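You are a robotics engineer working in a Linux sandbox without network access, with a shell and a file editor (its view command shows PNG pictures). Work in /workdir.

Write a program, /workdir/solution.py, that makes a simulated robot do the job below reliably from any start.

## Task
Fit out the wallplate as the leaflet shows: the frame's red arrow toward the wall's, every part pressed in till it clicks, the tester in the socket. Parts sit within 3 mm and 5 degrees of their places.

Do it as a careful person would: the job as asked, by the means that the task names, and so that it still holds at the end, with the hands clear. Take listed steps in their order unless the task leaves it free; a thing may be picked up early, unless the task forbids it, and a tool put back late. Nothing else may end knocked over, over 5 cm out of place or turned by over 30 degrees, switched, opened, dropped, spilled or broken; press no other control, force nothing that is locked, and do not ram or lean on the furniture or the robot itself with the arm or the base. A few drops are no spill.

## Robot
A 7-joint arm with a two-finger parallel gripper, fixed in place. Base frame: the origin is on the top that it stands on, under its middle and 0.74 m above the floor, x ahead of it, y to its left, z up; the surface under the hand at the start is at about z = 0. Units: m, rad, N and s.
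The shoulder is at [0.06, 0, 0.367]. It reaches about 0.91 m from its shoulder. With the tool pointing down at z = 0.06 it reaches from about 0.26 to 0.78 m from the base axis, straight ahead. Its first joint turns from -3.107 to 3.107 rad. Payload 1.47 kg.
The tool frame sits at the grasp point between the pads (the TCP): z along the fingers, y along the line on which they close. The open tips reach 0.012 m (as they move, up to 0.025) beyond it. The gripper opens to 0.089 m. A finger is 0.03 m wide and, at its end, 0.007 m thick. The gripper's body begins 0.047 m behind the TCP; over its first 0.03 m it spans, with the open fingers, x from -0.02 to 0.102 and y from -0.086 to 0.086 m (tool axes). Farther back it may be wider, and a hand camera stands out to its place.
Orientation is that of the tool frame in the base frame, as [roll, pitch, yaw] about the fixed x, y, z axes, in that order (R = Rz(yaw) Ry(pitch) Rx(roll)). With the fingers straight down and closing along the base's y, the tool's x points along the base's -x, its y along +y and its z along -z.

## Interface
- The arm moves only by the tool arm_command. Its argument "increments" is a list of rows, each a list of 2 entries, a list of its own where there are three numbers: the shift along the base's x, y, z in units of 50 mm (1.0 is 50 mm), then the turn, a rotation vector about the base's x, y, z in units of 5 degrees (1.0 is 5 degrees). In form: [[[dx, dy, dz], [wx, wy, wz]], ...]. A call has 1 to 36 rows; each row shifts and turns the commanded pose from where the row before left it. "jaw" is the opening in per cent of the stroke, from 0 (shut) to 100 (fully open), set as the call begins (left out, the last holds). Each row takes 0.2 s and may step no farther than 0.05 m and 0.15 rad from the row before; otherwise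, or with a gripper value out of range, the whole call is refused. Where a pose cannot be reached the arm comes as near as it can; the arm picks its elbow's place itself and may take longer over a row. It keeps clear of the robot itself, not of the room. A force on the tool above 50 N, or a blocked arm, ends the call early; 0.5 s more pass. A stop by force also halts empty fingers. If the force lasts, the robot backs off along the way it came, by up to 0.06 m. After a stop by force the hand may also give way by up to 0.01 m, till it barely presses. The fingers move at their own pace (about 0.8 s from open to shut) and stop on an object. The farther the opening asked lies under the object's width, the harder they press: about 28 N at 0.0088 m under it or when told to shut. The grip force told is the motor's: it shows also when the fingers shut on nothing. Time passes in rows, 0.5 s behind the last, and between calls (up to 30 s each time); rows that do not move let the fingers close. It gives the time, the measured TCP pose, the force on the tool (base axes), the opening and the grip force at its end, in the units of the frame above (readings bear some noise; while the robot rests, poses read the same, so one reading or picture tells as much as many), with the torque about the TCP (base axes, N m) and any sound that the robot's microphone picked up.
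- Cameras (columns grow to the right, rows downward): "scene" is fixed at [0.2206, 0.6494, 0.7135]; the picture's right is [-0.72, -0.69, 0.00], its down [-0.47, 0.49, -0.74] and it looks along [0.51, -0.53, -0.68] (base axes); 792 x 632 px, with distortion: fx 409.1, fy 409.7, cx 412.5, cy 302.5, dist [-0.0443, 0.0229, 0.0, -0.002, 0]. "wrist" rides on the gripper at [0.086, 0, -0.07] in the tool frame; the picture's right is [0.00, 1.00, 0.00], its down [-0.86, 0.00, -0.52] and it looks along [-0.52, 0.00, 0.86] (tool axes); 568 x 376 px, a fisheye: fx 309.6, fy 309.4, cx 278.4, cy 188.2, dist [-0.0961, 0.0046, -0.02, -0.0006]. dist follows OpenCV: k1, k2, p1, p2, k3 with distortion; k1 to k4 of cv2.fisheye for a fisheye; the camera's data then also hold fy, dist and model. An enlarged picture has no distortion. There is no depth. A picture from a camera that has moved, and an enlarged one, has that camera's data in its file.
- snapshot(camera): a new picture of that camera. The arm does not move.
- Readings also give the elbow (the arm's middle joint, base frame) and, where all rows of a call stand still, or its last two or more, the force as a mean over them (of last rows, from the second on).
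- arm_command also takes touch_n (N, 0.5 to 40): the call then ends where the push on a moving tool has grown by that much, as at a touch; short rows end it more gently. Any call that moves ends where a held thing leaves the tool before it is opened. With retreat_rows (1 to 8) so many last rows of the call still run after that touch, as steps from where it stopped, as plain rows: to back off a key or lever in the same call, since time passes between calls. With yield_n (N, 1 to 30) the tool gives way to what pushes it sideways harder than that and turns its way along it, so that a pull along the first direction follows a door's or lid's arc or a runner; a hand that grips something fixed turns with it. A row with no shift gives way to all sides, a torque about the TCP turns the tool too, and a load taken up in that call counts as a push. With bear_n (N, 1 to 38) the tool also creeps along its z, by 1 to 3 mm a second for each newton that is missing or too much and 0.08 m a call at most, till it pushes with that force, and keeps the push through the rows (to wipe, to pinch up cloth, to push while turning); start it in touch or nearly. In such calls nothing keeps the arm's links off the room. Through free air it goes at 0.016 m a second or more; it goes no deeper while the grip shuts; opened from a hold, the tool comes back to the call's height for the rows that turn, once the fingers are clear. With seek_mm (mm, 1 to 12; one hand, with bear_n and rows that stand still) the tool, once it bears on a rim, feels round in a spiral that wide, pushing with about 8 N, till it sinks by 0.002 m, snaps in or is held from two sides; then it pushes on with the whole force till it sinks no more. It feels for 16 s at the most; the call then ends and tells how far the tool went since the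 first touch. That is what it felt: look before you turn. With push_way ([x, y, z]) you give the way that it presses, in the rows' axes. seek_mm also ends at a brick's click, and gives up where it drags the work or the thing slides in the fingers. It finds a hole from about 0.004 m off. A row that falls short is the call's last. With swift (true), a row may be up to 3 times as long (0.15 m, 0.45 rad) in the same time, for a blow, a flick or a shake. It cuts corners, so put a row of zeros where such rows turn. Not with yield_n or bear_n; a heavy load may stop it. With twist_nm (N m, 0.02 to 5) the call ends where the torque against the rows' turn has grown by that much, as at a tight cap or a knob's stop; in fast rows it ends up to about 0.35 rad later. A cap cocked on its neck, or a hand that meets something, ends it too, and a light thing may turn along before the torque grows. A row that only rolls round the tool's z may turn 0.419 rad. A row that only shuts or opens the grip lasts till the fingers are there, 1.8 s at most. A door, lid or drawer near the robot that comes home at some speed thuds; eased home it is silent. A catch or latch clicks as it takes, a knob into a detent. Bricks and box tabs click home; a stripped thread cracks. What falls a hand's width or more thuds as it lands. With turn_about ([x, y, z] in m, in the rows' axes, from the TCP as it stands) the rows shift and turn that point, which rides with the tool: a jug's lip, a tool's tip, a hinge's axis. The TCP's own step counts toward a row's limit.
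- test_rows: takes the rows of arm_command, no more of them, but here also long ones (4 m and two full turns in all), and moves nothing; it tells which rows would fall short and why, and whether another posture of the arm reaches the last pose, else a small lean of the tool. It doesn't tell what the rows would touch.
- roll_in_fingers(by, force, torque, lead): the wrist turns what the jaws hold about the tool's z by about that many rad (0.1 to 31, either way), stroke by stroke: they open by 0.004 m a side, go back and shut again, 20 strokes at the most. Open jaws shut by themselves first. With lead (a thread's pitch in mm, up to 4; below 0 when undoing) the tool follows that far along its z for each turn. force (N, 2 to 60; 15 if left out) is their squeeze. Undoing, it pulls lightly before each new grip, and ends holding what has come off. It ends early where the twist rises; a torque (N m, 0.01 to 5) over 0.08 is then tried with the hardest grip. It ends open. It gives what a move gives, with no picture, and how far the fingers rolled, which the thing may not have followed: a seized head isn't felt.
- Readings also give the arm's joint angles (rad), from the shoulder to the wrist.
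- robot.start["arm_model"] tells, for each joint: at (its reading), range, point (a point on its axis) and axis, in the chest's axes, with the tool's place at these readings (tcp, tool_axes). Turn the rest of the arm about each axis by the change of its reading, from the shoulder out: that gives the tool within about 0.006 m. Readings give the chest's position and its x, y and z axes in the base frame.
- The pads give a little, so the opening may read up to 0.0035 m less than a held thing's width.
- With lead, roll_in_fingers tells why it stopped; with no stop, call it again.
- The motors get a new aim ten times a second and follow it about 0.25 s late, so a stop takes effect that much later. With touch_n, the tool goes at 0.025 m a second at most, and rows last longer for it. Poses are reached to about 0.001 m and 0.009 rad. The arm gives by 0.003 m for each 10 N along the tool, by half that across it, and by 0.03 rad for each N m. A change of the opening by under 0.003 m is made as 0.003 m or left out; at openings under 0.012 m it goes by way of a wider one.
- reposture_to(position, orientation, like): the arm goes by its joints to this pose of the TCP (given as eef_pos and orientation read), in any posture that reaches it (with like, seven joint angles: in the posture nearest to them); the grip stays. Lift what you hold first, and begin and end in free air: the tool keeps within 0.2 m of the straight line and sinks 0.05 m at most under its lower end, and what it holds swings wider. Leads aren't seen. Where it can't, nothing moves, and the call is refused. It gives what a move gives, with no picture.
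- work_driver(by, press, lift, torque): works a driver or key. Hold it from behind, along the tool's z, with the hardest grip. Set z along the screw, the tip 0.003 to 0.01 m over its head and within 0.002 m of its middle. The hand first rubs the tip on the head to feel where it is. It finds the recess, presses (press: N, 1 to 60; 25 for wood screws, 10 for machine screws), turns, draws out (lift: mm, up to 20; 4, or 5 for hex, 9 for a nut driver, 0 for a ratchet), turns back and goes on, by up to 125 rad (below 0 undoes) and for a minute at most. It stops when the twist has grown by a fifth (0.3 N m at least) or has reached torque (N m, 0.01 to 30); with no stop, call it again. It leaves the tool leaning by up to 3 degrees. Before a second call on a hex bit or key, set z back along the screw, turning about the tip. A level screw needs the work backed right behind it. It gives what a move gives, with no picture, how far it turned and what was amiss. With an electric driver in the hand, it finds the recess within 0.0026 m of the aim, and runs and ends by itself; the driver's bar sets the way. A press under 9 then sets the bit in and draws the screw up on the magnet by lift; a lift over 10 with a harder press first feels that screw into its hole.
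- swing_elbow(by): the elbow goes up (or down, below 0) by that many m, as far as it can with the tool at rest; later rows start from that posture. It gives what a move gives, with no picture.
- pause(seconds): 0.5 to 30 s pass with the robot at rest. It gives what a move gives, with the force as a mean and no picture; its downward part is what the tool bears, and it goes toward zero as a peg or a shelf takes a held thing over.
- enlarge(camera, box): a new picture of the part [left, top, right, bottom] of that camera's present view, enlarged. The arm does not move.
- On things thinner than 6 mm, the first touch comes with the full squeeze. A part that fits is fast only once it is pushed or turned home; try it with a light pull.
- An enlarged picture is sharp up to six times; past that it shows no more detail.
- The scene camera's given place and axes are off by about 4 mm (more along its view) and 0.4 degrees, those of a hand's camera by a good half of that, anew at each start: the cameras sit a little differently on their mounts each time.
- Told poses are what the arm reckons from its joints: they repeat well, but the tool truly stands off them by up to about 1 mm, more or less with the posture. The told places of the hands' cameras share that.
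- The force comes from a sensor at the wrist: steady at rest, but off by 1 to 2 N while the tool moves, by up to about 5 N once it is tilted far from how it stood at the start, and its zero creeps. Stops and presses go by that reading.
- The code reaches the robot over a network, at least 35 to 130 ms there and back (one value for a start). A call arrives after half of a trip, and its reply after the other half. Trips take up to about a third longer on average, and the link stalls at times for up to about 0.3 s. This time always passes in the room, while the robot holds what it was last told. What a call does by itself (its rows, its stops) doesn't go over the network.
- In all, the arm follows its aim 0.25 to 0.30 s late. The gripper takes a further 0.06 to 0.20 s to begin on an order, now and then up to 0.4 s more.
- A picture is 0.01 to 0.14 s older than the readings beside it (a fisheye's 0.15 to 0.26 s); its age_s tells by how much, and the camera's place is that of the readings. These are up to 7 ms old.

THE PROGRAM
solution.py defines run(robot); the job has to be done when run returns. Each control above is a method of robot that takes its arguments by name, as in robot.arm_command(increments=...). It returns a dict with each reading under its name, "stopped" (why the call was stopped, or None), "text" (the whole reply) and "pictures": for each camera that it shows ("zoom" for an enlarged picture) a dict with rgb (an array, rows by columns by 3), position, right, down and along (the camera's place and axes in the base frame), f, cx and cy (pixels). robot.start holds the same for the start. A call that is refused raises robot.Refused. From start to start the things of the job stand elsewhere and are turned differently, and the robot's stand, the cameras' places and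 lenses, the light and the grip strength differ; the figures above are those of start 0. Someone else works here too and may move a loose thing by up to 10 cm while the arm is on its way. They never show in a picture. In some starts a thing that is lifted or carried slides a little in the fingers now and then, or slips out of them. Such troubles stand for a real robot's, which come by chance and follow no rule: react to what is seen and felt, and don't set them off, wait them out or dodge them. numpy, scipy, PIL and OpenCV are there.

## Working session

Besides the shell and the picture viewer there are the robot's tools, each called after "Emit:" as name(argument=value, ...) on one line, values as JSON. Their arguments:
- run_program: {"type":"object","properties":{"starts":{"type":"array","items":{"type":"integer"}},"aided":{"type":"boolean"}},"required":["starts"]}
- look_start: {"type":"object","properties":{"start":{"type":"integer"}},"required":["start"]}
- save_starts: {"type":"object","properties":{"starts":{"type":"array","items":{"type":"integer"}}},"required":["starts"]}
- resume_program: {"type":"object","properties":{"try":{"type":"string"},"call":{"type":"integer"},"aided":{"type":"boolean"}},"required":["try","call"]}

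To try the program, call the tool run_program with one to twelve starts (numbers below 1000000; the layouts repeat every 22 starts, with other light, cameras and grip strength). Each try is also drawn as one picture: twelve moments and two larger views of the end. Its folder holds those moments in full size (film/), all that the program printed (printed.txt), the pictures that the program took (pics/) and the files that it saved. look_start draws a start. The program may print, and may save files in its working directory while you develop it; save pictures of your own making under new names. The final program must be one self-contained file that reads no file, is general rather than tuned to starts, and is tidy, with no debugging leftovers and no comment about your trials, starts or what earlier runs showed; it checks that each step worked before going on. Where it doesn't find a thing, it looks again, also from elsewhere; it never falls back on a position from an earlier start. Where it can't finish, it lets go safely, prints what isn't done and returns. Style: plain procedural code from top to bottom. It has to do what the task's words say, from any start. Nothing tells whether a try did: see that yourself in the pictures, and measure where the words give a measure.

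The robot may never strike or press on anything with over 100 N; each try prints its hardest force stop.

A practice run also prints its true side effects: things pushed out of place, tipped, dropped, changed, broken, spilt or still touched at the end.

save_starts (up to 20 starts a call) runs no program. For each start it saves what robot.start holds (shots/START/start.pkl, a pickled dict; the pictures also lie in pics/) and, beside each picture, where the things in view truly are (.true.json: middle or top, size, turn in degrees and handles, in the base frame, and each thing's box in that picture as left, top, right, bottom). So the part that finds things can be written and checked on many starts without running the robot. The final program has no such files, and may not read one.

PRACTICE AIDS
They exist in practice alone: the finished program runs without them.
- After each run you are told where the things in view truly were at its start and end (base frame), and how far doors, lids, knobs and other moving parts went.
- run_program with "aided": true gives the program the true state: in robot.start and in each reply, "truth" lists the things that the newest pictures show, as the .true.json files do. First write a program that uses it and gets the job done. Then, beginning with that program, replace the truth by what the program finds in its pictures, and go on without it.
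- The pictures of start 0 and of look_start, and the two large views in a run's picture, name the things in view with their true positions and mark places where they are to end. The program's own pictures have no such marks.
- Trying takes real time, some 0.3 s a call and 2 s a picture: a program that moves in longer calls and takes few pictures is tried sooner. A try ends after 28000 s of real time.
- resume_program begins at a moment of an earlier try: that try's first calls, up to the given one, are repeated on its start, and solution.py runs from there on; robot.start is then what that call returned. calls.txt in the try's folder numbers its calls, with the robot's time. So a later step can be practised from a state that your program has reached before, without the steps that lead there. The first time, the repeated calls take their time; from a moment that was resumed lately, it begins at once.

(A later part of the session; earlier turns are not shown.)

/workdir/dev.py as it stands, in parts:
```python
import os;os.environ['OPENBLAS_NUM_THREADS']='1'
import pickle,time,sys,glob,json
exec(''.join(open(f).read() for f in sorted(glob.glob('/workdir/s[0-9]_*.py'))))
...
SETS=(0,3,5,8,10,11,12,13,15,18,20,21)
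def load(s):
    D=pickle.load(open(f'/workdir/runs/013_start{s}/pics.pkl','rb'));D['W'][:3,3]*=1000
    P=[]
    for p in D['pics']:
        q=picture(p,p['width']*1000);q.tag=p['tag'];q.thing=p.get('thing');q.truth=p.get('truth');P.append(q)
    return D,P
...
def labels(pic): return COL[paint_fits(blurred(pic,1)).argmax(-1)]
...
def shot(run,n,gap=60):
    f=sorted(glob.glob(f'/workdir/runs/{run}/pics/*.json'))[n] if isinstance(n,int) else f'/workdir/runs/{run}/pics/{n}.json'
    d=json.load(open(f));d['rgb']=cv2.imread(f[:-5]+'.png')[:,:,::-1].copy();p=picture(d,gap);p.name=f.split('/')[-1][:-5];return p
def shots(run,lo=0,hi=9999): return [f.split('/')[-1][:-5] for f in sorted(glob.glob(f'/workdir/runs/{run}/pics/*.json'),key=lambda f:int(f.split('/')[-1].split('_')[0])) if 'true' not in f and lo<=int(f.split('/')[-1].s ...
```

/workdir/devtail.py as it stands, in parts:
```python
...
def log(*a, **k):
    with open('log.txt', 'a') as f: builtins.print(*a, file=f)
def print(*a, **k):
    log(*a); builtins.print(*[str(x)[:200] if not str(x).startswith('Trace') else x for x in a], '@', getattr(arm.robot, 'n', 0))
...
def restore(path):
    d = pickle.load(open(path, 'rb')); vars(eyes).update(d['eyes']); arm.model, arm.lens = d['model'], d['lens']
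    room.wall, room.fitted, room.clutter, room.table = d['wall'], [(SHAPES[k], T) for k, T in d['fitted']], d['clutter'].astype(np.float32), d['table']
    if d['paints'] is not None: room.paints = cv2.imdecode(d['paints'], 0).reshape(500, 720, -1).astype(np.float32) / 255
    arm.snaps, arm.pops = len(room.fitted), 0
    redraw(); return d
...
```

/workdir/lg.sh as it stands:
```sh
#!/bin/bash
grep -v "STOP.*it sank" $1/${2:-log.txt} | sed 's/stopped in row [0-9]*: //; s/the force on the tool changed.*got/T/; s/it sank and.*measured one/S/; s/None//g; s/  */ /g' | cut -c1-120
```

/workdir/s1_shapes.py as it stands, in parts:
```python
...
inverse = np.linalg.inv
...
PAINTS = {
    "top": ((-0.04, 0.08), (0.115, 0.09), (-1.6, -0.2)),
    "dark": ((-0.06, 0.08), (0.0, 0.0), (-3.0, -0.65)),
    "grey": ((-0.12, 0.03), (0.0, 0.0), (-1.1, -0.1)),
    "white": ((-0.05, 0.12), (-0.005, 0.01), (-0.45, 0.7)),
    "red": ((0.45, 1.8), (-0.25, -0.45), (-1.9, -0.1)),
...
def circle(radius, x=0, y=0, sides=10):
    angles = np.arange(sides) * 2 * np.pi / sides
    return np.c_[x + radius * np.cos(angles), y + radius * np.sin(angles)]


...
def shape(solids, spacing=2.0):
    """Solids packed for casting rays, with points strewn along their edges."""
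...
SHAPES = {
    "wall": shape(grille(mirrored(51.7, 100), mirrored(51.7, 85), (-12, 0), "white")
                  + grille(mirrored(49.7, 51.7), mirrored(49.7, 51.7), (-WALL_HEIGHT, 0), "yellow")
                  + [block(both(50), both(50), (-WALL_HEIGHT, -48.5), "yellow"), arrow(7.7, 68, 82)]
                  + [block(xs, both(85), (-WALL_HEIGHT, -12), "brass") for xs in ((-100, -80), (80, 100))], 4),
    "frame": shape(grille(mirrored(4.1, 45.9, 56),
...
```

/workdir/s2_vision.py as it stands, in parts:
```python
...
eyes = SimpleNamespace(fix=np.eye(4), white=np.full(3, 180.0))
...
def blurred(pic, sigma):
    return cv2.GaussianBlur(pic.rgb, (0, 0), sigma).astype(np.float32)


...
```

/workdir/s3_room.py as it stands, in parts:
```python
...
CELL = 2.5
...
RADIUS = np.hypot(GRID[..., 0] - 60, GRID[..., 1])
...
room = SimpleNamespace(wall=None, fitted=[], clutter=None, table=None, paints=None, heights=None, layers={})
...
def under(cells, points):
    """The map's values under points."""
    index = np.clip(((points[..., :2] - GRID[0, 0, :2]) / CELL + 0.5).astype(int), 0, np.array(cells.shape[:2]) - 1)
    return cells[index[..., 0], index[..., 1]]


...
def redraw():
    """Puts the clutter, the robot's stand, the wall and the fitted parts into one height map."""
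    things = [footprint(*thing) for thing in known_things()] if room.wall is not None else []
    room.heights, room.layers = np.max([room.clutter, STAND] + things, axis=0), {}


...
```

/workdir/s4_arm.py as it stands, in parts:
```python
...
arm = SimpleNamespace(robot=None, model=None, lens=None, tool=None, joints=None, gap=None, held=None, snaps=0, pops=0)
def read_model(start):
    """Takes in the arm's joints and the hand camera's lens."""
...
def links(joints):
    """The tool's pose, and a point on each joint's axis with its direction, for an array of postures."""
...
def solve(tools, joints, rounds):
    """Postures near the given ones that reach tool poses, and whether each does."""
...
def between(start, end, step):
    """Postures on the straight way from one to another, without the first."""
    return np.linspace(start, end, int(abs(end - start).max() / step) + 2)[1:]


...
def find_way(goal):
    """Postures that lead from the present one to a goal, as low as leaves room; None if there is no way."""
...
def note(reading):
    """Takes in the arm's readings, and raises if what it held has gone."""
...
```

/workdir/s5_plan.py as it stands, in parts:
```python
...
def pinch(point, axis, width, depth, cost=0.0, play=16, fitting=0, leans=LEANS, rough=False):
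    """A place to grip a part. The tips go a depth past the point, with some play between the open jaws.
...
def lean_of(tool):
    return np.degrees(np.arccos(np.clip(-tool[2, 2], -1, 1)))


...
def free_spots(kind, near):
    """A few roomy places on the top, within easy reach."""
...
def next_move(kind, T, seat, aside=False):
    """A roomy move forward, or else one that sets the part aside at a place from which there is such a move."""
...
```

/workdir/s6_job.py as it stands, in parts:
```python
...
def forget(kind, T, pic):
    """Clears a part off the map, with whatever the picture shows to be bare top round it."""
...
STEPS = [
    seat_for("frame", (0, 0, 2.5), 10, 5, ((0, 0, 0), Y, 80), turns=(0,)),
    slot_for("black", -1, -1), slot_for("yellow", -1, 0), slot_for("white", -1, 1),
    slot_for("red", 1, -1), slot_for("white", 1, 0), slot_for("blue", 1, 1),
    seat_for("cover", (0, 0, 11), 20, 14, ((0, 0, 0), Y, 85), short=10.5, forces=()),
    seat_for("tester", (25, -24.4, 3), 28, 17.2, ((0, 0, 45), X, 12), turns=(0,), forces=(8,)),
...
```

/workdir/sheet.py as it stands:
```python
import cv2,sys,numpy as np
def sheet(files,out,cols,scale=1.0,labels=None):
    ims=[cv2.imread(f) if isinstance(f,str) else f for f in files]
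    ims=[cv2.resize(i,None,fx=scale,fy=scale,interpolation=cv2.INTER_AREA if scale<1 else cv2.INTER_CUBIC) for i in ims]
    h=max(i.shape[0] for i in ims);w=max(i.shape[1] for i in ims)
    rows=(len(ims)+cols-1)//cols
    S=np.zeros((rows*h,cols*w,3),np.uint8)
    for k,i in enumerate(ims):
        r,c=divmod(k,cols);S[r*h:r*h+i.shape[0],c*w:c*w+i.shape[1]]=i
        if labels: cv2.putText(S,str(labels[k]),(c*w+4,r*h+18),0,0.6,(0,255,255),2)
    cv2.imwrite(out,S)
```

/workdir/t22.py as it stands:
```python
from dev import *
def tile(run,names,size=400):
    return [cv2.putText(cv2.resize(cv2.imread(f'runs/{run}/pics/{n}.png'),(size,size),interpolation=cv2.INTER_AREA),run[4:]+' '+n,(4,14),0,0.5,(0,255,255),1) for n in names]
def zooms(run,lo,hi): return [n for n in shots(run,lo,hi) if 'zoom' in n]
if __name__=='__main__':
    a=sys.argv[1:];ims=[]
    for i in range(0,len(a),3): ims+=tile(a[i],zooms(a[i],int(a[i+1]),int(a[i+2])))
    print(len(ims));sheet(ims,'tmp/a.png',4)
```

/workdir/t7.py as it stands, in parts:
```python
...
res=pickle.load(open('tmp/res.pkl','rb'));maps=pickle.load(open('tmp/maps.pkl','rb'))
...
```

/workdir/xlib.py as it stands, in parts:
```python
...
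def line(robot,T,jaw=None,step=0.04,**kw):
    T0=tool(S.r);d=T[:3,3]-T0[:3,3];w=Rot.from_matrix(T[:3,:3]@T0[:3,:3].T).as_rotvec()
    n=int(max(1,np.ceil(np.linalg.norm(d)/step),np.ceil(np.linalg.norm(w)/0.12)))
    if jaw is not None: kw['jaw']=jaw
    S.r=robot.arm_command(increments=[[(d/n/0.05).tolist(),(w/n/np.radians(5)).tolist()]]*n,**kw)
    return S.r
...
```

View /workdir/tmp/a.png

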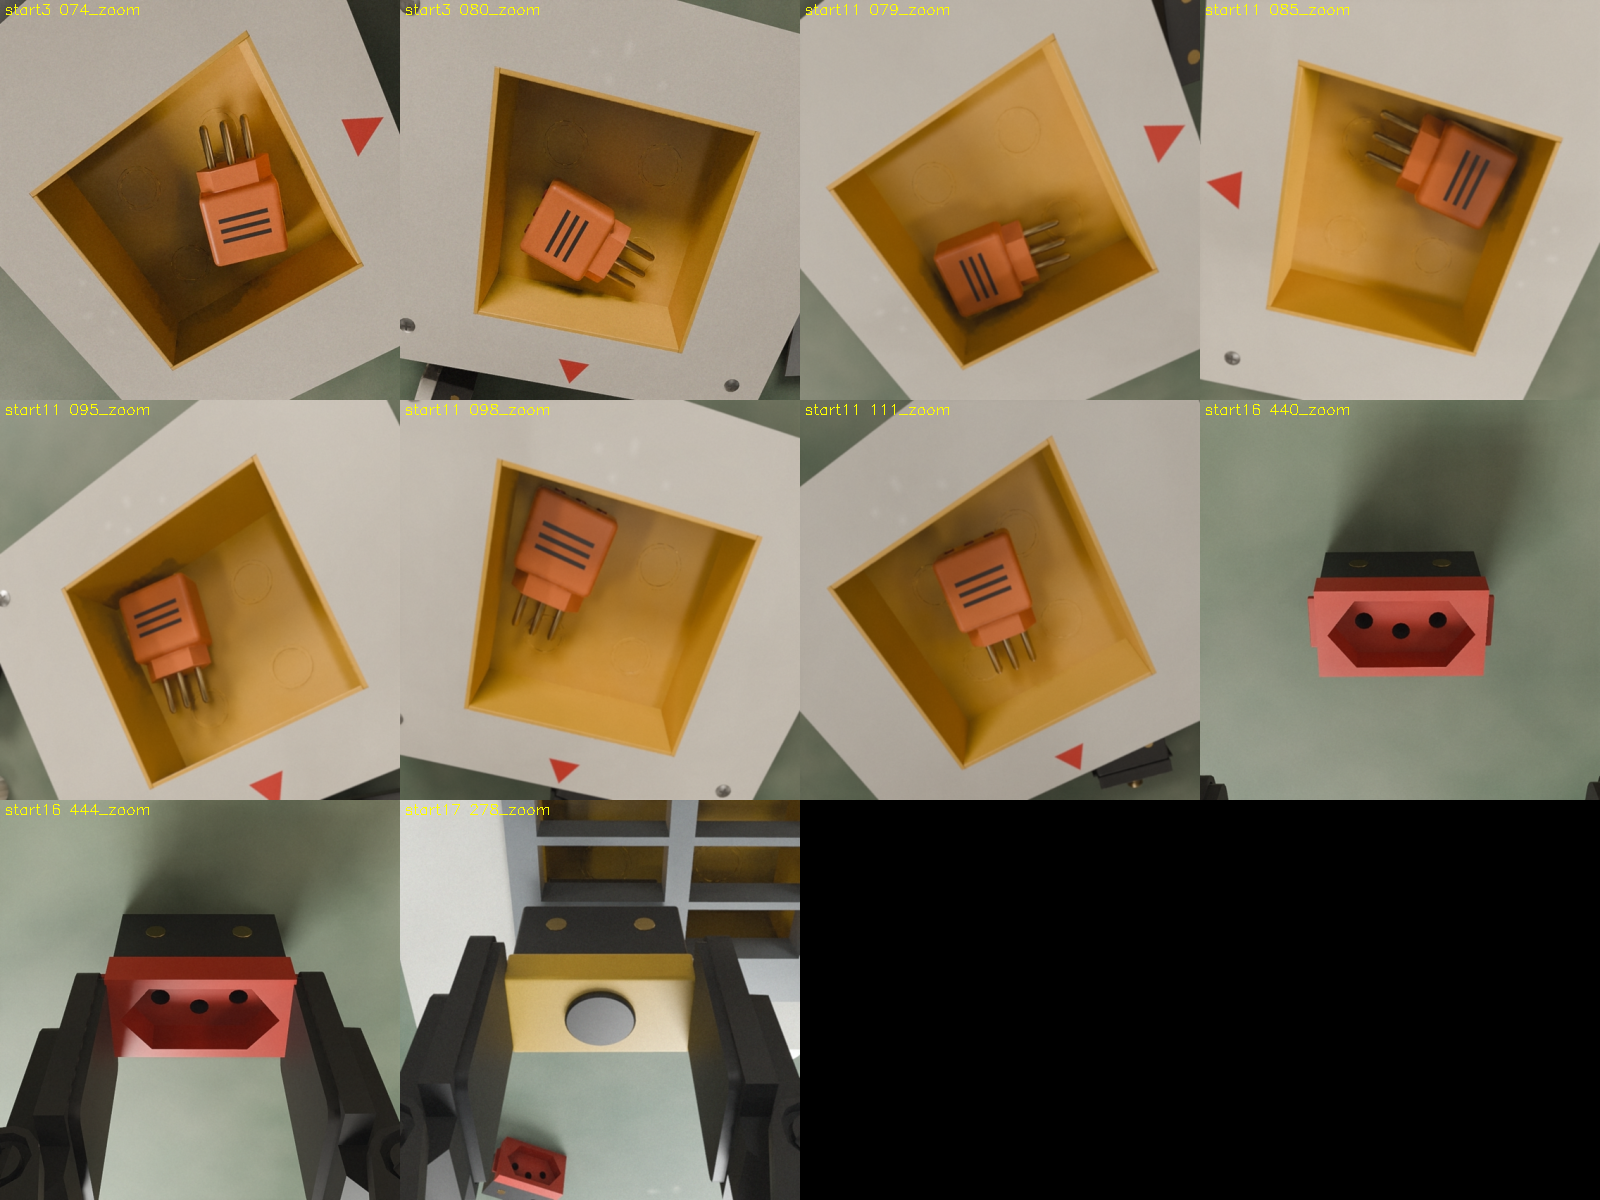

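```bash
cd /workdir && cat runs/020_start16/pics/440_zoom.json; echo; ls runs/020_start16/pics | sed -n 1,30p | tr '\n' ' '; grep -n -i "enlarge\|snapshot" runs/020_start16/calls.txt | head -12; cat > t23.py <<'EOF'
from t22 import *
ims=[]
for run,S in (('020_start3',['074','080']),('020_start11',['079','098'])):
    restore(f'runs/{run}/state0.pkl');print(eyes.white)
    for n in S:
        p=shot(run,n+'_zoom',88)
        ims+=[cv2.resize(p.rgb[:,:,::-1],(400,400)),cv2.resize(labels(p),(400,400))]
        logs=np.log(blurred(p,1)/eyes.white+0.06);w=logs[...,0]-logs[...,2];g=logs[...,1]-(logs[...,0]+logs[...,2])/2
        m=w>0.4
        im=np.zeros((400,400,3),np.uint8)
        H=np.histogram2d(g[m],w[m],400,[[-0.6,1.0],[0,3]])[0][::-1]
        im[:]=np.clip(np.log1p(H)*50,0,255)[...,None]
        for k,c in (('orange',(0,128,255)),('yellow',(0,255,255)),('red',(0,0,255)),('brass',(60,110,150))):
            (a,b),(u,v),_=PAINTS[k];cv2.line(im,(int(a/3*400),int((1-u)/1.6*400)),(int(b/3*400),int((1-v)/1.6*400)),c,1)
        ims.append(im)
sheet(ims,'tmp/a.png',3)
EOF
python3 t23.py
```

```text
{"position": [0.5608, 0.3636, 0.1891], "right": [0.0046, -1.0, 0.0038], "down": [-0.8552, -0.002, 0.5184], "along": [-0.5184, -0.0057, -0.8552], "f": 1015.6, "cx": 274.0, "cy": 407.7, "age_s": 0.217}
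000_scene.json 000_scene.png 000_wrist.json 000_wrist.png 008_wrist.json 008_wrist.png 010_zoom.json 010_zoom.png 014_zoom.json 014_zoom.png 021_zoom.json 021_zoom.png 031_zoom.json 031_zoom.png 036_zoom.json 036_zoom.png 044_wrist.json 044_wrist.png 048_wrist.json 048_wrist.png 051_wrist.json 051_wrist.png 056_wrist.json 056_wrist.png 060_wrist.json 060_wrist.png 063_wrist.json 063_wrist.png 067_wrist.json 067_wrist.png 7:7 8.1 s snapshot
9:9 9.8 s enlarge
12:12 13.0 s enlarge
18:18 20.7 s enlarge
26:26 32.1 s enlarge
30:30 36.7 s enlarge
37:37 45.9 s snapshot
40:40 48.8 s snapshot
43:43 51.6 s snapshot
47:47 55.4 s snapshot
50:50 58.7 s snapshot
53:53 61.2 s snapshot
[181.81818182 172.35772358 158.18181818]
[163.63636364 156.09756098 141.81818182]
```

View /workdir/tmp/a.png

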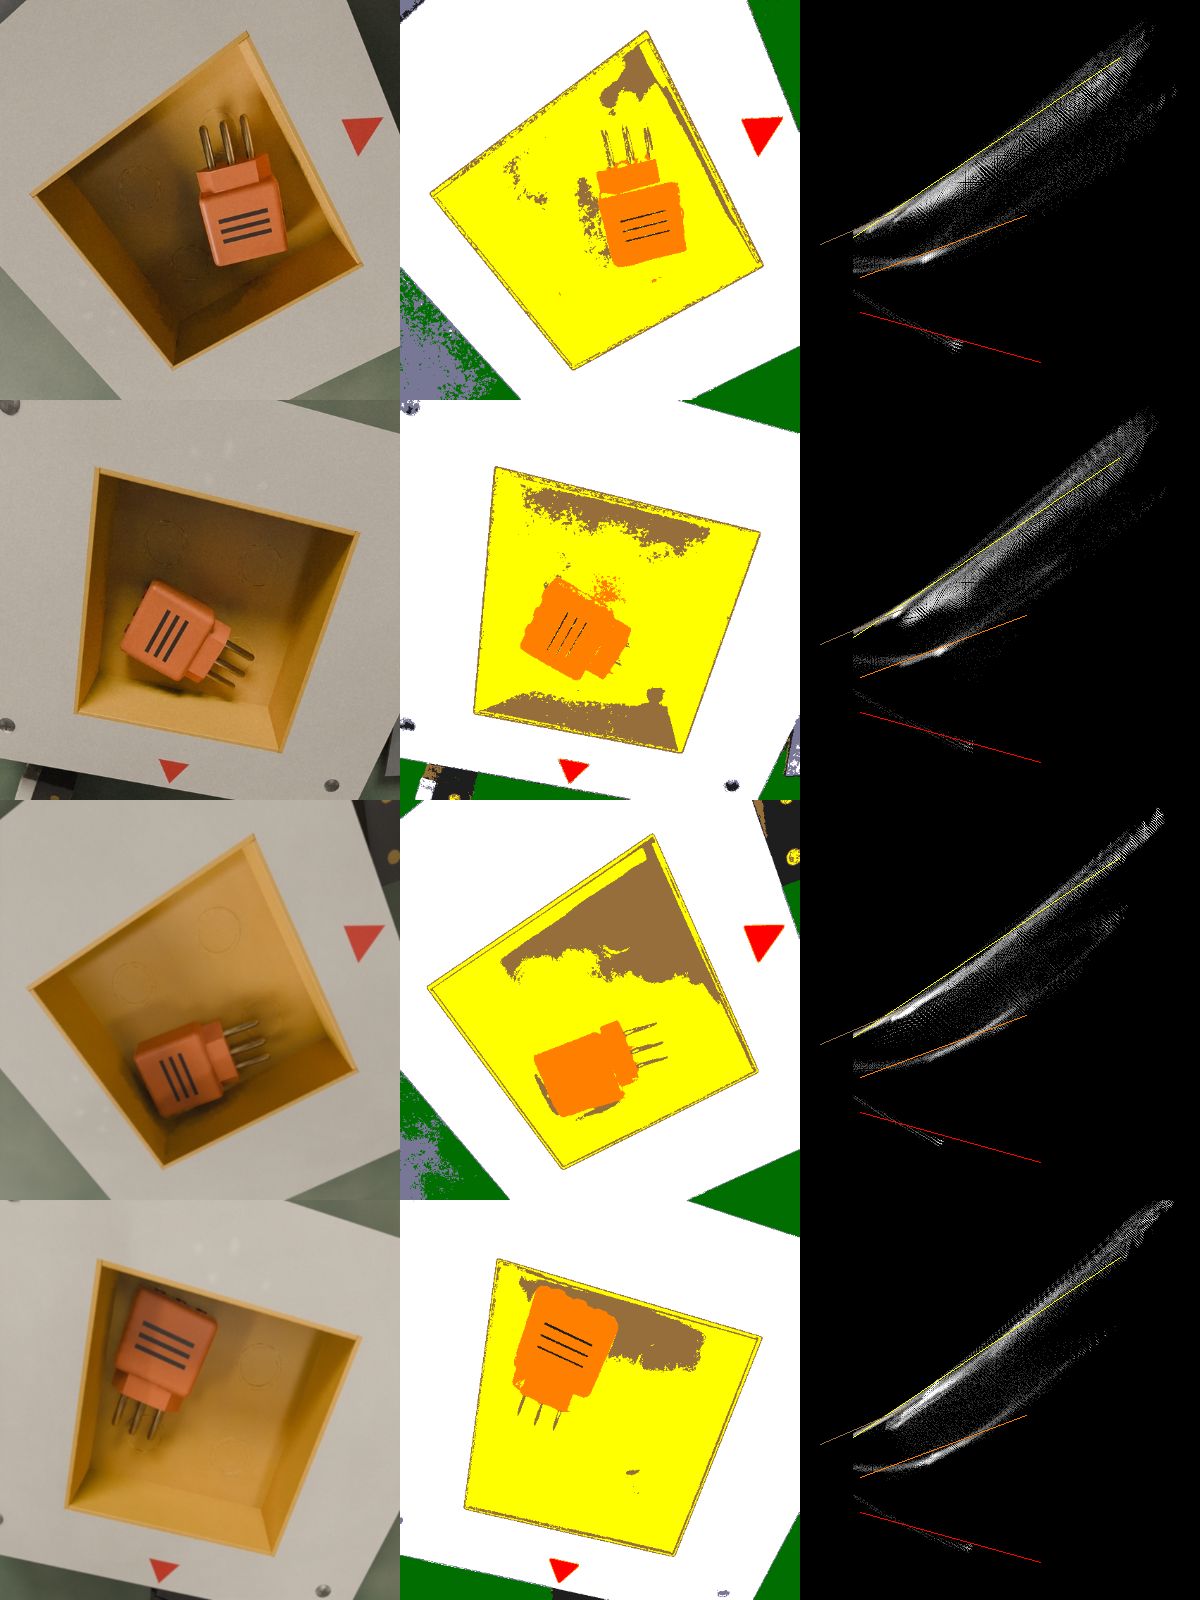

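```bash
cd /workdir && cat >> dev.py <<'EOF'
def bycall(run,lo,hi):
    calls=[int(l.split()[0]) for l in open(f'/workdir/runs/{run}/calls.txt') if l.split()[-1] in ('enlarge','snapshot')]
    names=[n for n in shots(run) if not n.startswith('000')]
    return [n for c,n in zip(calls,names) if lo<=c<=hi]
EOF
sed -i 's/def zooms(run,lo,hi): .*/def zooms(run,lo,hi): return [n for n in bycall(run,lo,hi) if "zoom" in n]/' t22.py
python3 t22.py 020_start16 438 448 020_start17 270 280 020_start15 80 90 020_start15 160 170 020_start18 585 600 020_start18 650 665
```

```text
14
```

View /workdir/tmp/a.png

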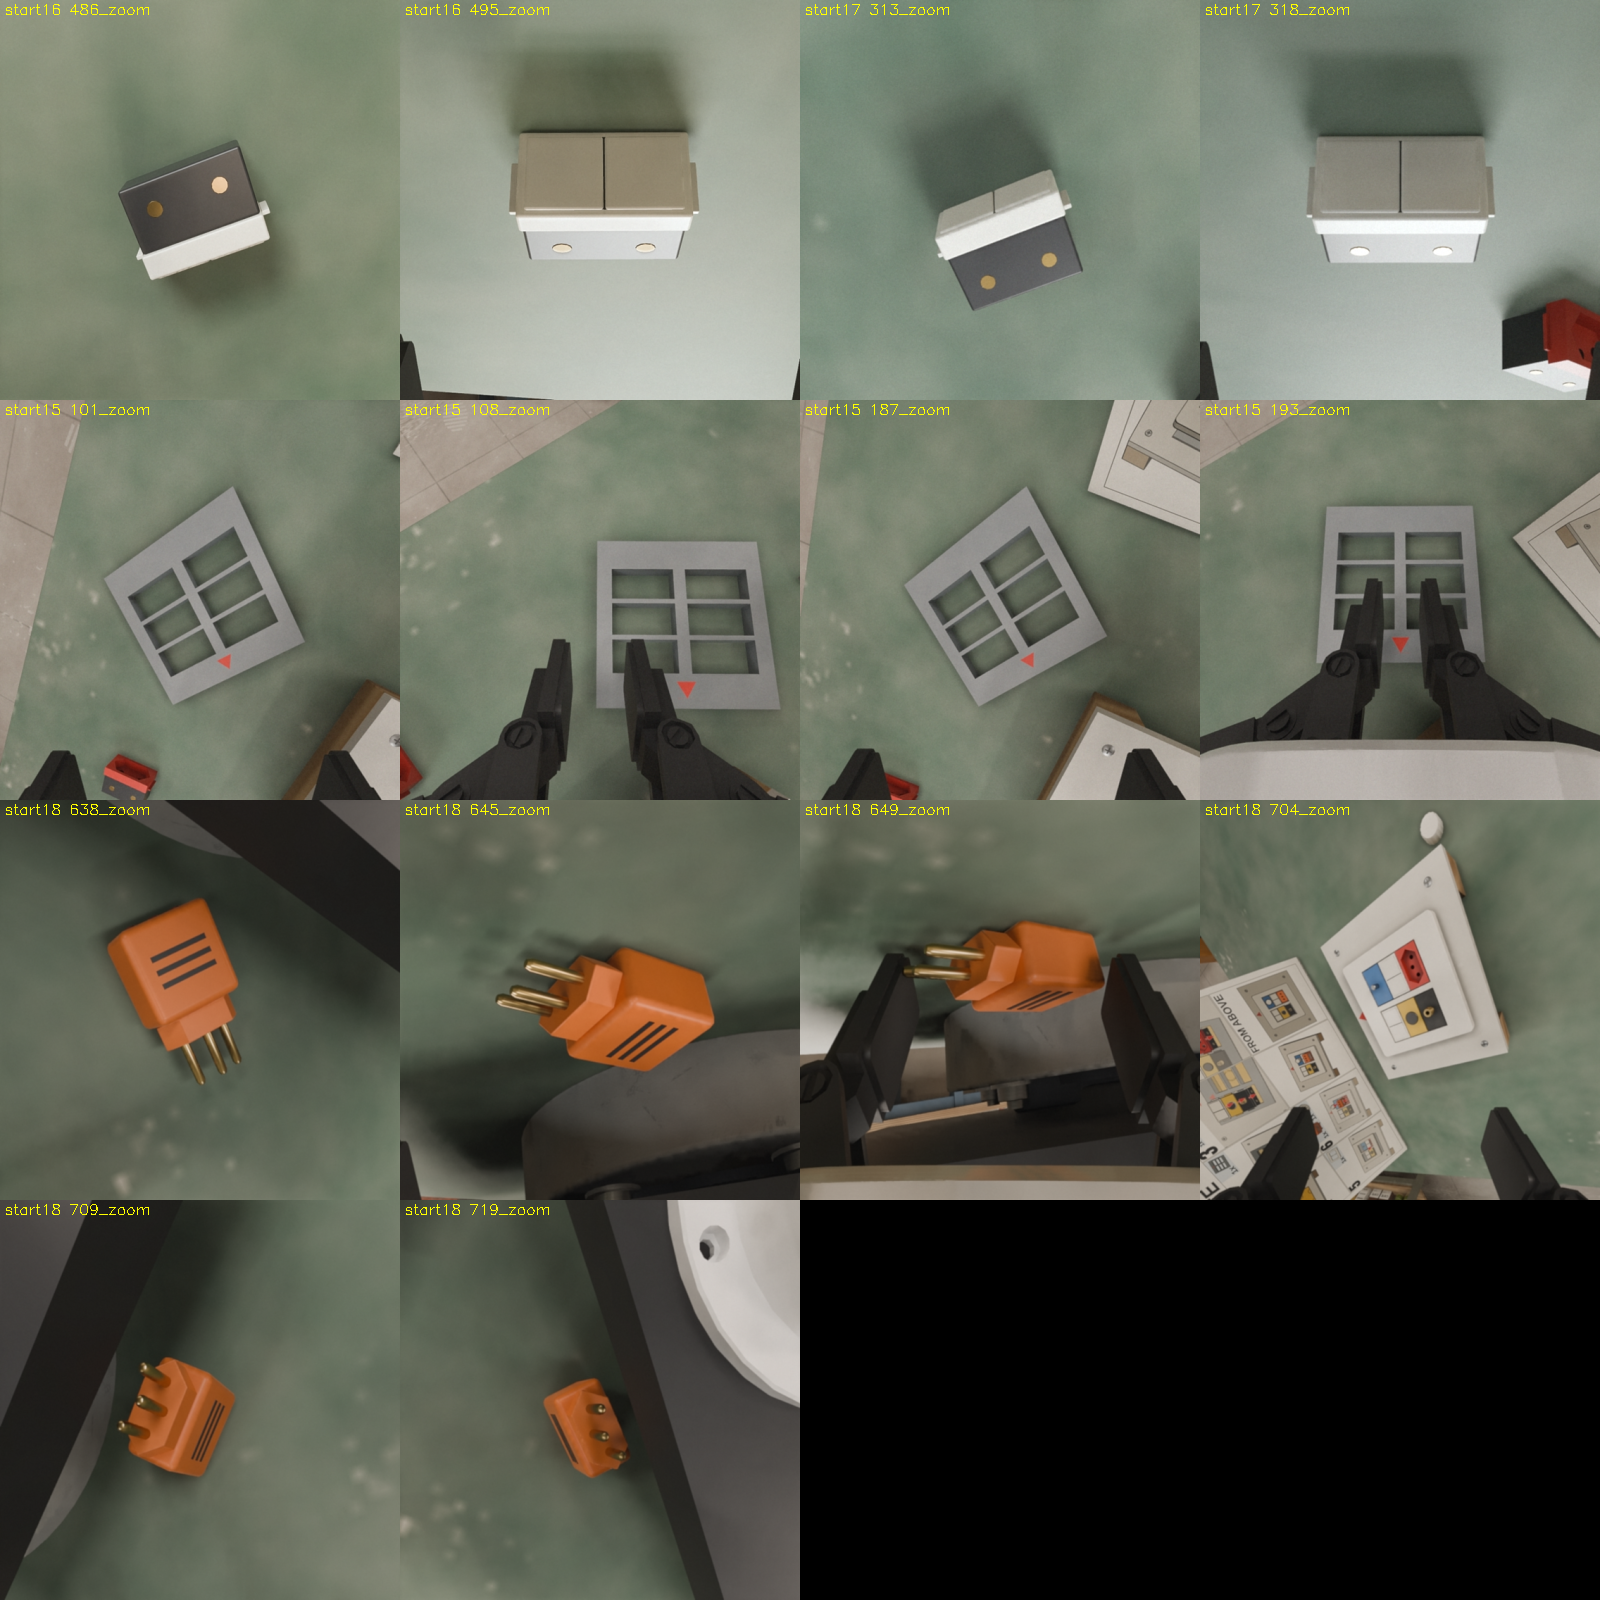

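```bash
cd /workdir && sed -n 192,206p runs/020_start3/calls.txt; cat > t24.py <<'EOF'
from dev import *
ims=[]
for run in sys.argv[1:]:
    restore(f'runs/{run}/state0.pkl')
    im=np.zeros((*RADIUS.shape,3),np.uint8);im[room.table]=(60,110,60);h=room.heights
    im[h>0]=np.clip(80+h[h>0]*1.2,0,255)[:,None]
    for k in ('black',):
        for s,c in free_spots(k,np.array([600,-100,0.])): cv2.circle(im,(int((s[1]+900)/CELL),int((s[0]+300)/CELL)),4,(0,0,255),-1)
    ims.append(cv2.putText(np.ascontiguousarray(im[::-1,::-1]),run,(4,14),0,0.5,(0,255,255),1))
sheet(ims,'tmp/a.png',2)
EOF
python3 t24.py 020_start3 020_start18 020_start21 020_start15; python3 - <<'EOF'
import cv2,numpy as np
a=cv2.imread('/workdir/tmp/a.png');b=cv2.imread('/workdir/runs/020_start3/pics/000_scene.png');c=cv2.imread('/workdir/runs/020_start18/pics/000_scene.png')
b=np.hstack([cv2.resize(x,(a.shape[1]//2,575)) for x in (b,c)]);cv2.imwrite('/workdir/tmp/a.png',np.vstack([a,b]))
EOF
```

```text
192 315.9 s arm_command
193 318.1 s arm_command
194 319.1 s pause
195 319.2 s enlarge
196 320.6 s arm_command
197 321.7 s reposture_to
198 323.4 s reposture_to
199 325.0 s reposture_to
200 326.6 s reposture_to
201 327.1 s reposture_to
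202 327.9 s arm_command
203 330.3 s arm_command
204 331.9 s reposture_to
205 333.6 s reposture_to
206 338.4 s arm_command
```

View /workdir/tmp/a.png

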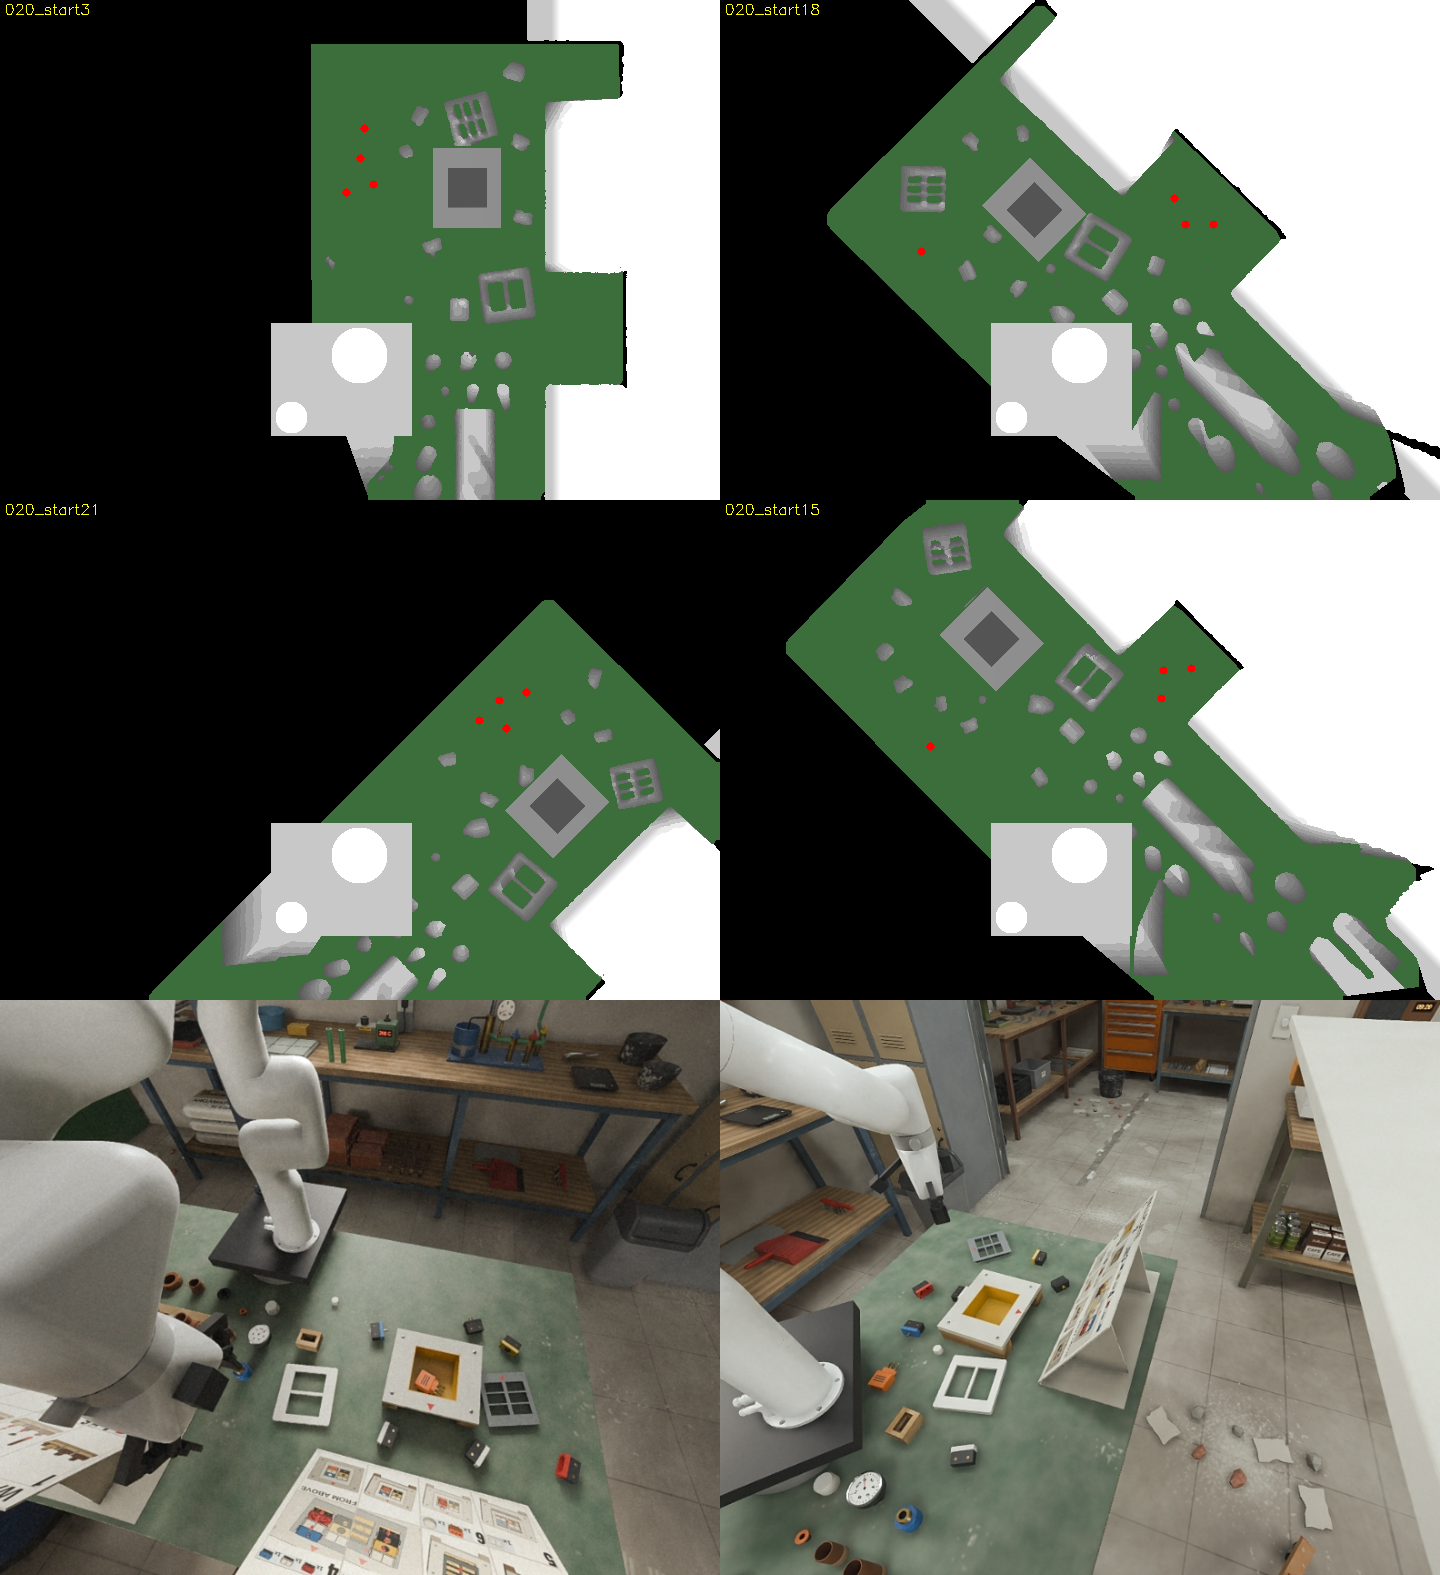

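```bash
cd /workdir && cat t10.py; for s in 12 13 14 19 20 21 18 16; do grep -h "STOP\|HEARD" runs/020_start$s/log.txt | grep -v "it sank" | cut -c1-110 | sed "s/^/$s/"; done
```

```text
# offline planning test with the dataset's maps and recognised poses
from t7 import *
ONLY=[int(a) for a in sys.argv[1:]] or SETS
for s in ONLY:
    D,P=load(s);m=maps[s];room.wall=res[s]['W'];eyes.fix=res[s]['fix'];eyes.white=res[s]['white'];room.fitted=[]
    room.clutter=m['clutter'].astype(np.float32);room.table=m['table'];room.paints=m['paints'].astype(np.float32);redraw()
    read_model(D['start']);note(D['start']);arm.joints=np.array([0,0,0,1.5,0,1.5,0.])
    parts=dict(res[s]['parts']);line='';t0=time.time()
    steps=STEPS if s not in(3,11) else [STEPS[8]]+STEPS[:8]+STEPS[9:]
    for seat in steps:
        i=[i for i,v in parts.items() if v[0]==seat.kind][0];k,T,q=parts.pop(i);forget(k,T,P[i]);line+=' '+k[:3]+':'
        for n in range(4):
            mv=next_move(k,T,seat,aside=(seat is steps[0] and k=="tester" and n==0))
            if mv is None: line+='FAIL';break
            line+='%s%d/%d(%.1f)'%("F" if mv.fits else "r" if mv.grasp.pinch.rough else "s",lean_of(mv.grasp.tool),lean_of(mv.run[1]),mv.cost)
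            if mv.fits:
                if k!='tester' or s not in(3,11): room.fitted.append((SHAPES[k],mv.goal));redraw()
                break
            T=mv.goal
    print(s,line,round(time.time()-t0),flush=True)
12    STOP 446 arm_command stopped in row 7: the held thing left the tool; the commanded pose is now the measure
12    STOP 664 arm_command stopped in row 4: the held thing left the tool; the commanded pose is now the measure
13    STOP 560 arm_command stopped in row 4: the held thing left the tool; the commanded pose is now the measure
14    STOP 248 arm_command stopped in row 2: the held thing left the tool; the commanded pose is now the measure
14    STOP 308 arm_command stopped in row 1: the held thing left the tool; the commanded pose is now the measure
14    STOP 324 reposture_to the held thing left the tool; the commanded pose is now the measured one
14    STOP 645 arm_command stopped in row 7: the held thing left the tool; the commanded pose is now the measure
19    STOP 571 arm_command stopped in row 6: the held thing left the tool; the commanded pose is now the measure
20    HEARD 676 arm_command pop
20    HEARD 677 arm_command snap, snap
21    STOP 348 arm_command stopped in row 4: the held thing left the tool; the commanded pose is now the measure
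21    STOP 610 arm_command stopped in row 4: the held thing left the tool; the commanded pose is now the measure
18    STOP 599 reposture_to the held thing left the tool; the commanded pose is now the measured one
```

```bash
cd /workdir && for s in 12 13 14 19 20 21; do echo == $s; ./lg.sh runs/020_start$s | sed -n '/STEP 7/,$p' | grep -v "identify\|margin\|move \|picked\|hold\| set " | tr '\n' ';' | cut -c1-900; echo; done
```

```text
== 12
STEP 7 cover call 744 t 1255 cpu 268; touch [ 0.2 0.5 11.3]; down 6.1; push 20 [-1. -0.6 30.8] 0; push 20 [-0.8 1.5 25. ] 1;STEP 8 tester call 779 t 1316 cpu 272; touch [-0. -0.4 15.3]; push 8 [24.9 -5.1 48.9] 0; eased [ 0.2 -0.4 6.9]; down 6.7; push 20 [ 23.7 -23.4 73.6] 1;STEP 9 knob call 845 t 1428 cpu 284; touch [ 0.4 -0.3 6.5]; seek [-0.1 -1.6 0.7]; push 20 [22.9 27.2 42.5] 1; eased [-0.2 -1.2 -1.3];The wallplate is fitted out.;END call 873 t 1476 cpu 287;

== 13
STEP 7 cover call 521 t 867 cpu 137; REFUSED 541 reposture_to it found no way there; nothing moved; REFUSED 543 reposture_to it found no way there; nothing moved; touch [-0.2 0. 9.9]; down 1.3; push 20 [-1.2 1.4 24.4] 1; STOP 560 arm_command the held thing left the tool; the commanded pose is now the measured one;STEP 8 tester call 563 t 939 cpu 141; touch [-0.2 -0.6 15.2]; push 8 [24.5 -4. 52.7] 0; eased [-0.1 -0.2 14.1]; down 15.7; push 20 [ 23.8 -26.5 82.5] 0; push 20 [ 24.8 -22.9 73.8] 1;STEP 9 knob call 641 t 1072 cpu 151; touch [0.5 0.2 6.8]; seek [ 1.2 -0.8 0.8]; push 20 [22.6 25.8 41.9] 1; eased [ 1.3 -0.5 -0.7];The wallplate is fitted out.;END call 667 t 1113 cpu 155;

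== 14
STEP 7 cover call 616 t 1040 cpu 201; touch [-0. 0.6 10.3]; down 1.5; push 20 [-0.9 1.4 25. ] 1; STOP 645 arm_command the held thing left the tool; the commanded pose is now the measured one;STEP 8 tester call 648 t 1094 cpu 204; touch [-0.1 -0.3 13.9]; push 8 [24.4 -2.8 48. ] 0; eased [-0.1 -0.4 7.1]; down 7.6; push 20 [ 23.4 -23.7 73.8] 1;STEP 9 knob call 720 t 1214 cpu 215; touch [-0.3 0.2 7.2]; seek [ 1.2 -0.7 0.8]; push 20 [22. 26.1 42.6] 1; eased [ 1. -0.4 -0.8];The wallplate is fitted out.;END call 747 t 1256 cpu 219;

== 19
STEP 7 cover call 535 t 862 cpu 114; touch [ 0.4 0.2 10.9]; down 1.9; push 20 [-1.7 2.5 25.6] 1; STOP 571 arm_command the held thing left the tool; the commanded pose is now the measured one;STEP 8 tester call 574 t 926 cpu 117; touch [ 0.4 0.8 17.5]; seek [-1.6 1.2 7.6]; push 8 [22.9 -3.2 46.9] 0; eased [-1.6 1.3 7. ]; down 7.8; push 20 [ 24.3 -23.6 73.8] 1;STEP 9 knob call 615 t 1003 cpu 124; touch [0. 0.1 7. ]; seek [ 0.5 -1.1 1. ]; push 20 [24.7 24. 40.8] 1; eased [ 0.1 -0.9 -1.2];The wallplate is fitted out.;END call 641 t 1044 cpu 128;

== 20
STEP 7 cover call 556 t 950 cpu 120; touch [-0.7 -0.3 10. ]; down 1.8; push 20 [ 0. 0.4 25.5] 1;STEP 8 tester call 588 t 1007 cpu 123; REFUSED 607 reposture_to it found no way there; nothing moved; touch [-0. 0.4 13.8]; push 8 [24.5 -4.6 47.7] 0; eased [-0. 0.2 6.8]; down 7.4; push 20 [ 23.5 -23.7 74. ] 1;STEP 9 knob call 655 t 1127 cpu 134; touch [-0.4 -0.4 5.6]; HEARD 676 arm_command pop; seek [ 1.4 -0.8 0.8]; HEARD 677 arm_command snap, snap; push 20 [25. 24.6 39.9] 2; eased [ 0.3 -0.2 -1.5];The wallplate is fitted out.;END call 682 t 1174 cpu 137;

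== 21
STEP 7 cover call 573 t 1000 cpu 153; touch [-0.1 0.8 9.6]; down 2.1; push 20 [-1.2 1.7 21.4] 1; STOP 610 arm_command the held thing left the tool; the commanded pose is now the measured one;STEP 8 tester call 613 t 1069 cpu 156; touch [ 0.2 0.1 15.1]; push 8 [24.5 -3. 48.8] 0; eased [ 0.1 -0.1 7.2]; down 7.5; push 20 [ 23.5 -24.3 73.6] 1;STEP 9 knob call 681 t 1184 cpu 165; touch [-0.7 -0.1 7.9]; seek [-0.4 -1.6 1.9]; push 20 [25.3 24.2 42.7] 1; eased [-0.9 -1.6 0.1];The wallplate is fitted out.;END call 710 t 1237 cpu 169;
```

```bash
cd /workdir && cat > t25.py <<'EOF'
# offline planning: statistics of the carrying paths
from t7 import *
ONLY=[int(a) for a in sys.argv[1:]] or SETS
st=[]
for s in ONLY:
    D,P=load(s);m=maps[s];room.wall=res[s]['W'];eyes.fix=res[s]['fix'];eyes.white=res[s]['white'];room.fitted=[]
    room.clutter=m['clutter'].astype(np.float32);room.table=m['table'];room.paints=m['paints'].astype(np.float32);redraw()
    edge=cv2.distanceTransform(np.uint8(room.table),cv2.DIST_L2,5)*CELL
    read_model(D['start']);note(D['start']);arm.joints=np.array([0,0,0,1.5,0,1.5,0.])
    parts=dict(res[s]['parts']);line='';t0=time.time()
    steps=STEPS if s not in(3,11) else STEPS[:8]+STEPS[9:]
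    for seat in steps:
        i=[i for i,v in parts.items() if v[0]==seat.kind][0];k,T,q=parts.pop(i);forget(k,T,P[i]);line+=' '+k[:3]+':'
        for n in range(4):
            arm.held=None
            mv=next_move(k,T,seat)
            if mv is None: line+='FAIL';break
            g=mv.grasp;arm.gap=g.pinch.width;arm.joints=solve(g.run[2][None],g.joints[None],20)[0][0]
            arm.held=SimpleNamespace(kind=k,pose=inverse(g.grip))
            way=find_way(mv.joints)
            if way is None: line+='NOWAY'
            else:
                J=np.vstack([between(a,b,0.05) for a,b in zip(way,way[1:])]);pp=(links(J)[0]@arm.held.pose)[:,:3,3]
                st.append((mv.fits,len(J)*0.05,pp[:,2].max(),under(edge,pp).min(),np.linalg.norm(np.diff(pp,axis=0),axis=1).sum(),pp[:,2].mean(),(under(edge,pp)<100).sum()*0.05))
            line+='%s%d/%d(%.1f)'%("F" if mv.fits else "r" if mv.grasp.pinch.rough else "s",lean_of(mv.grasp.tool),lean_of(mv.run[1]),mv.cost)
            arm.joints=mv.joints
            if mv.fits:
                room.fitted.append((SHAPES[k],mv.goal));redraw();break
            T=mv.goal
    print(s,line,round(time.time()-t0),flush=True)
st=np.array(st)
print('swing, top, edge, length, mean z, swing near the edge')
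for f in (0,1):
    a=st[st[:,0]==f,1:];print('fits',f,len(a),'mean',a.mean(0).round(2),'p10',np.percentile(a,10,axis=0).round(1),'p90',np.percentile(a,90,axis=0).round(1))
EOF
sed -i 's/^import pickle,time,sys,glob,json/import pickle,time,sys,glob,json,numpy;numpy.set_printoptions(suppress=True,linewidth=200)/' dev.py
(python3 t25.py 0 5 12 15 > /tmp/o1 &  python3 t25.py 8 13 18 20 > /tmp/o2; wait); cat /tmp/o1 /tmp/o2
```

```text
0  fra:F0/0(0.8) bla:s30/55(3.2)F0/0(0.6) yel:s0/0(1.1)s29/55(2.5)F0/0(0.6) whi:r14/15(4.1)s45/40(2.3)F0/0(0.7) red:s0/0(1.5)s29/55(2.4)F0/0(0.7) whi:s0/0(0.9)s29/55(2.5)F0/0(0.6) blu:r0/0(3.8)s45/40(2.4)F0/0(0.5) cov:F0/0(1.2) tes:F55/35(3.8) kno:F15/14(0.5) 25
8  fra:s0/0(5.3)F0/0(0.6) bla:s30/55(4.1)F0/0(0.8) yel:s0/0(4.6)s29/55(2.8)F0/0(0.8) whi:s0/0(1.3)s29/55(3.2)F0/0(0.7) red:s30/55(3.5)F0/0(1.1) whi:s30/30(2.4)s45/40(2.2)F0/0(0.4) blu:s45/40(2.6)F0/0(0.5) cov:F0/0(1.5) tes:s15/14(0.7)F54/34(3.1) kno:F15/14(0.6) 21Traceback (most recent call last):
  File "/workdir/t25.py", line 9, in <module>
    read_model(D['start']);note(D['start']);arm.joints=np.array([0,0,0,1.5,0,1.5,0.])
                           ~~~~^^^^^^^^^^^^
  File "<string>", line 856, in note
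AttributeError: 'types.SimpleNamespace' object has no attribute 'width'
Traceback (most recent call last):
  File "/workdir/t25.py", line 9, in <module>
    read_model(D['start']);note(D['start']);arm.joints=np.array([0,0,0,1.5,0,1.5,0.])
                           ~~~~^^^^^^^^^^^^
  File "<string>", line 856, in note
AttributeError: 'types.SimpleNamespace' object has no attribute 'width'
```

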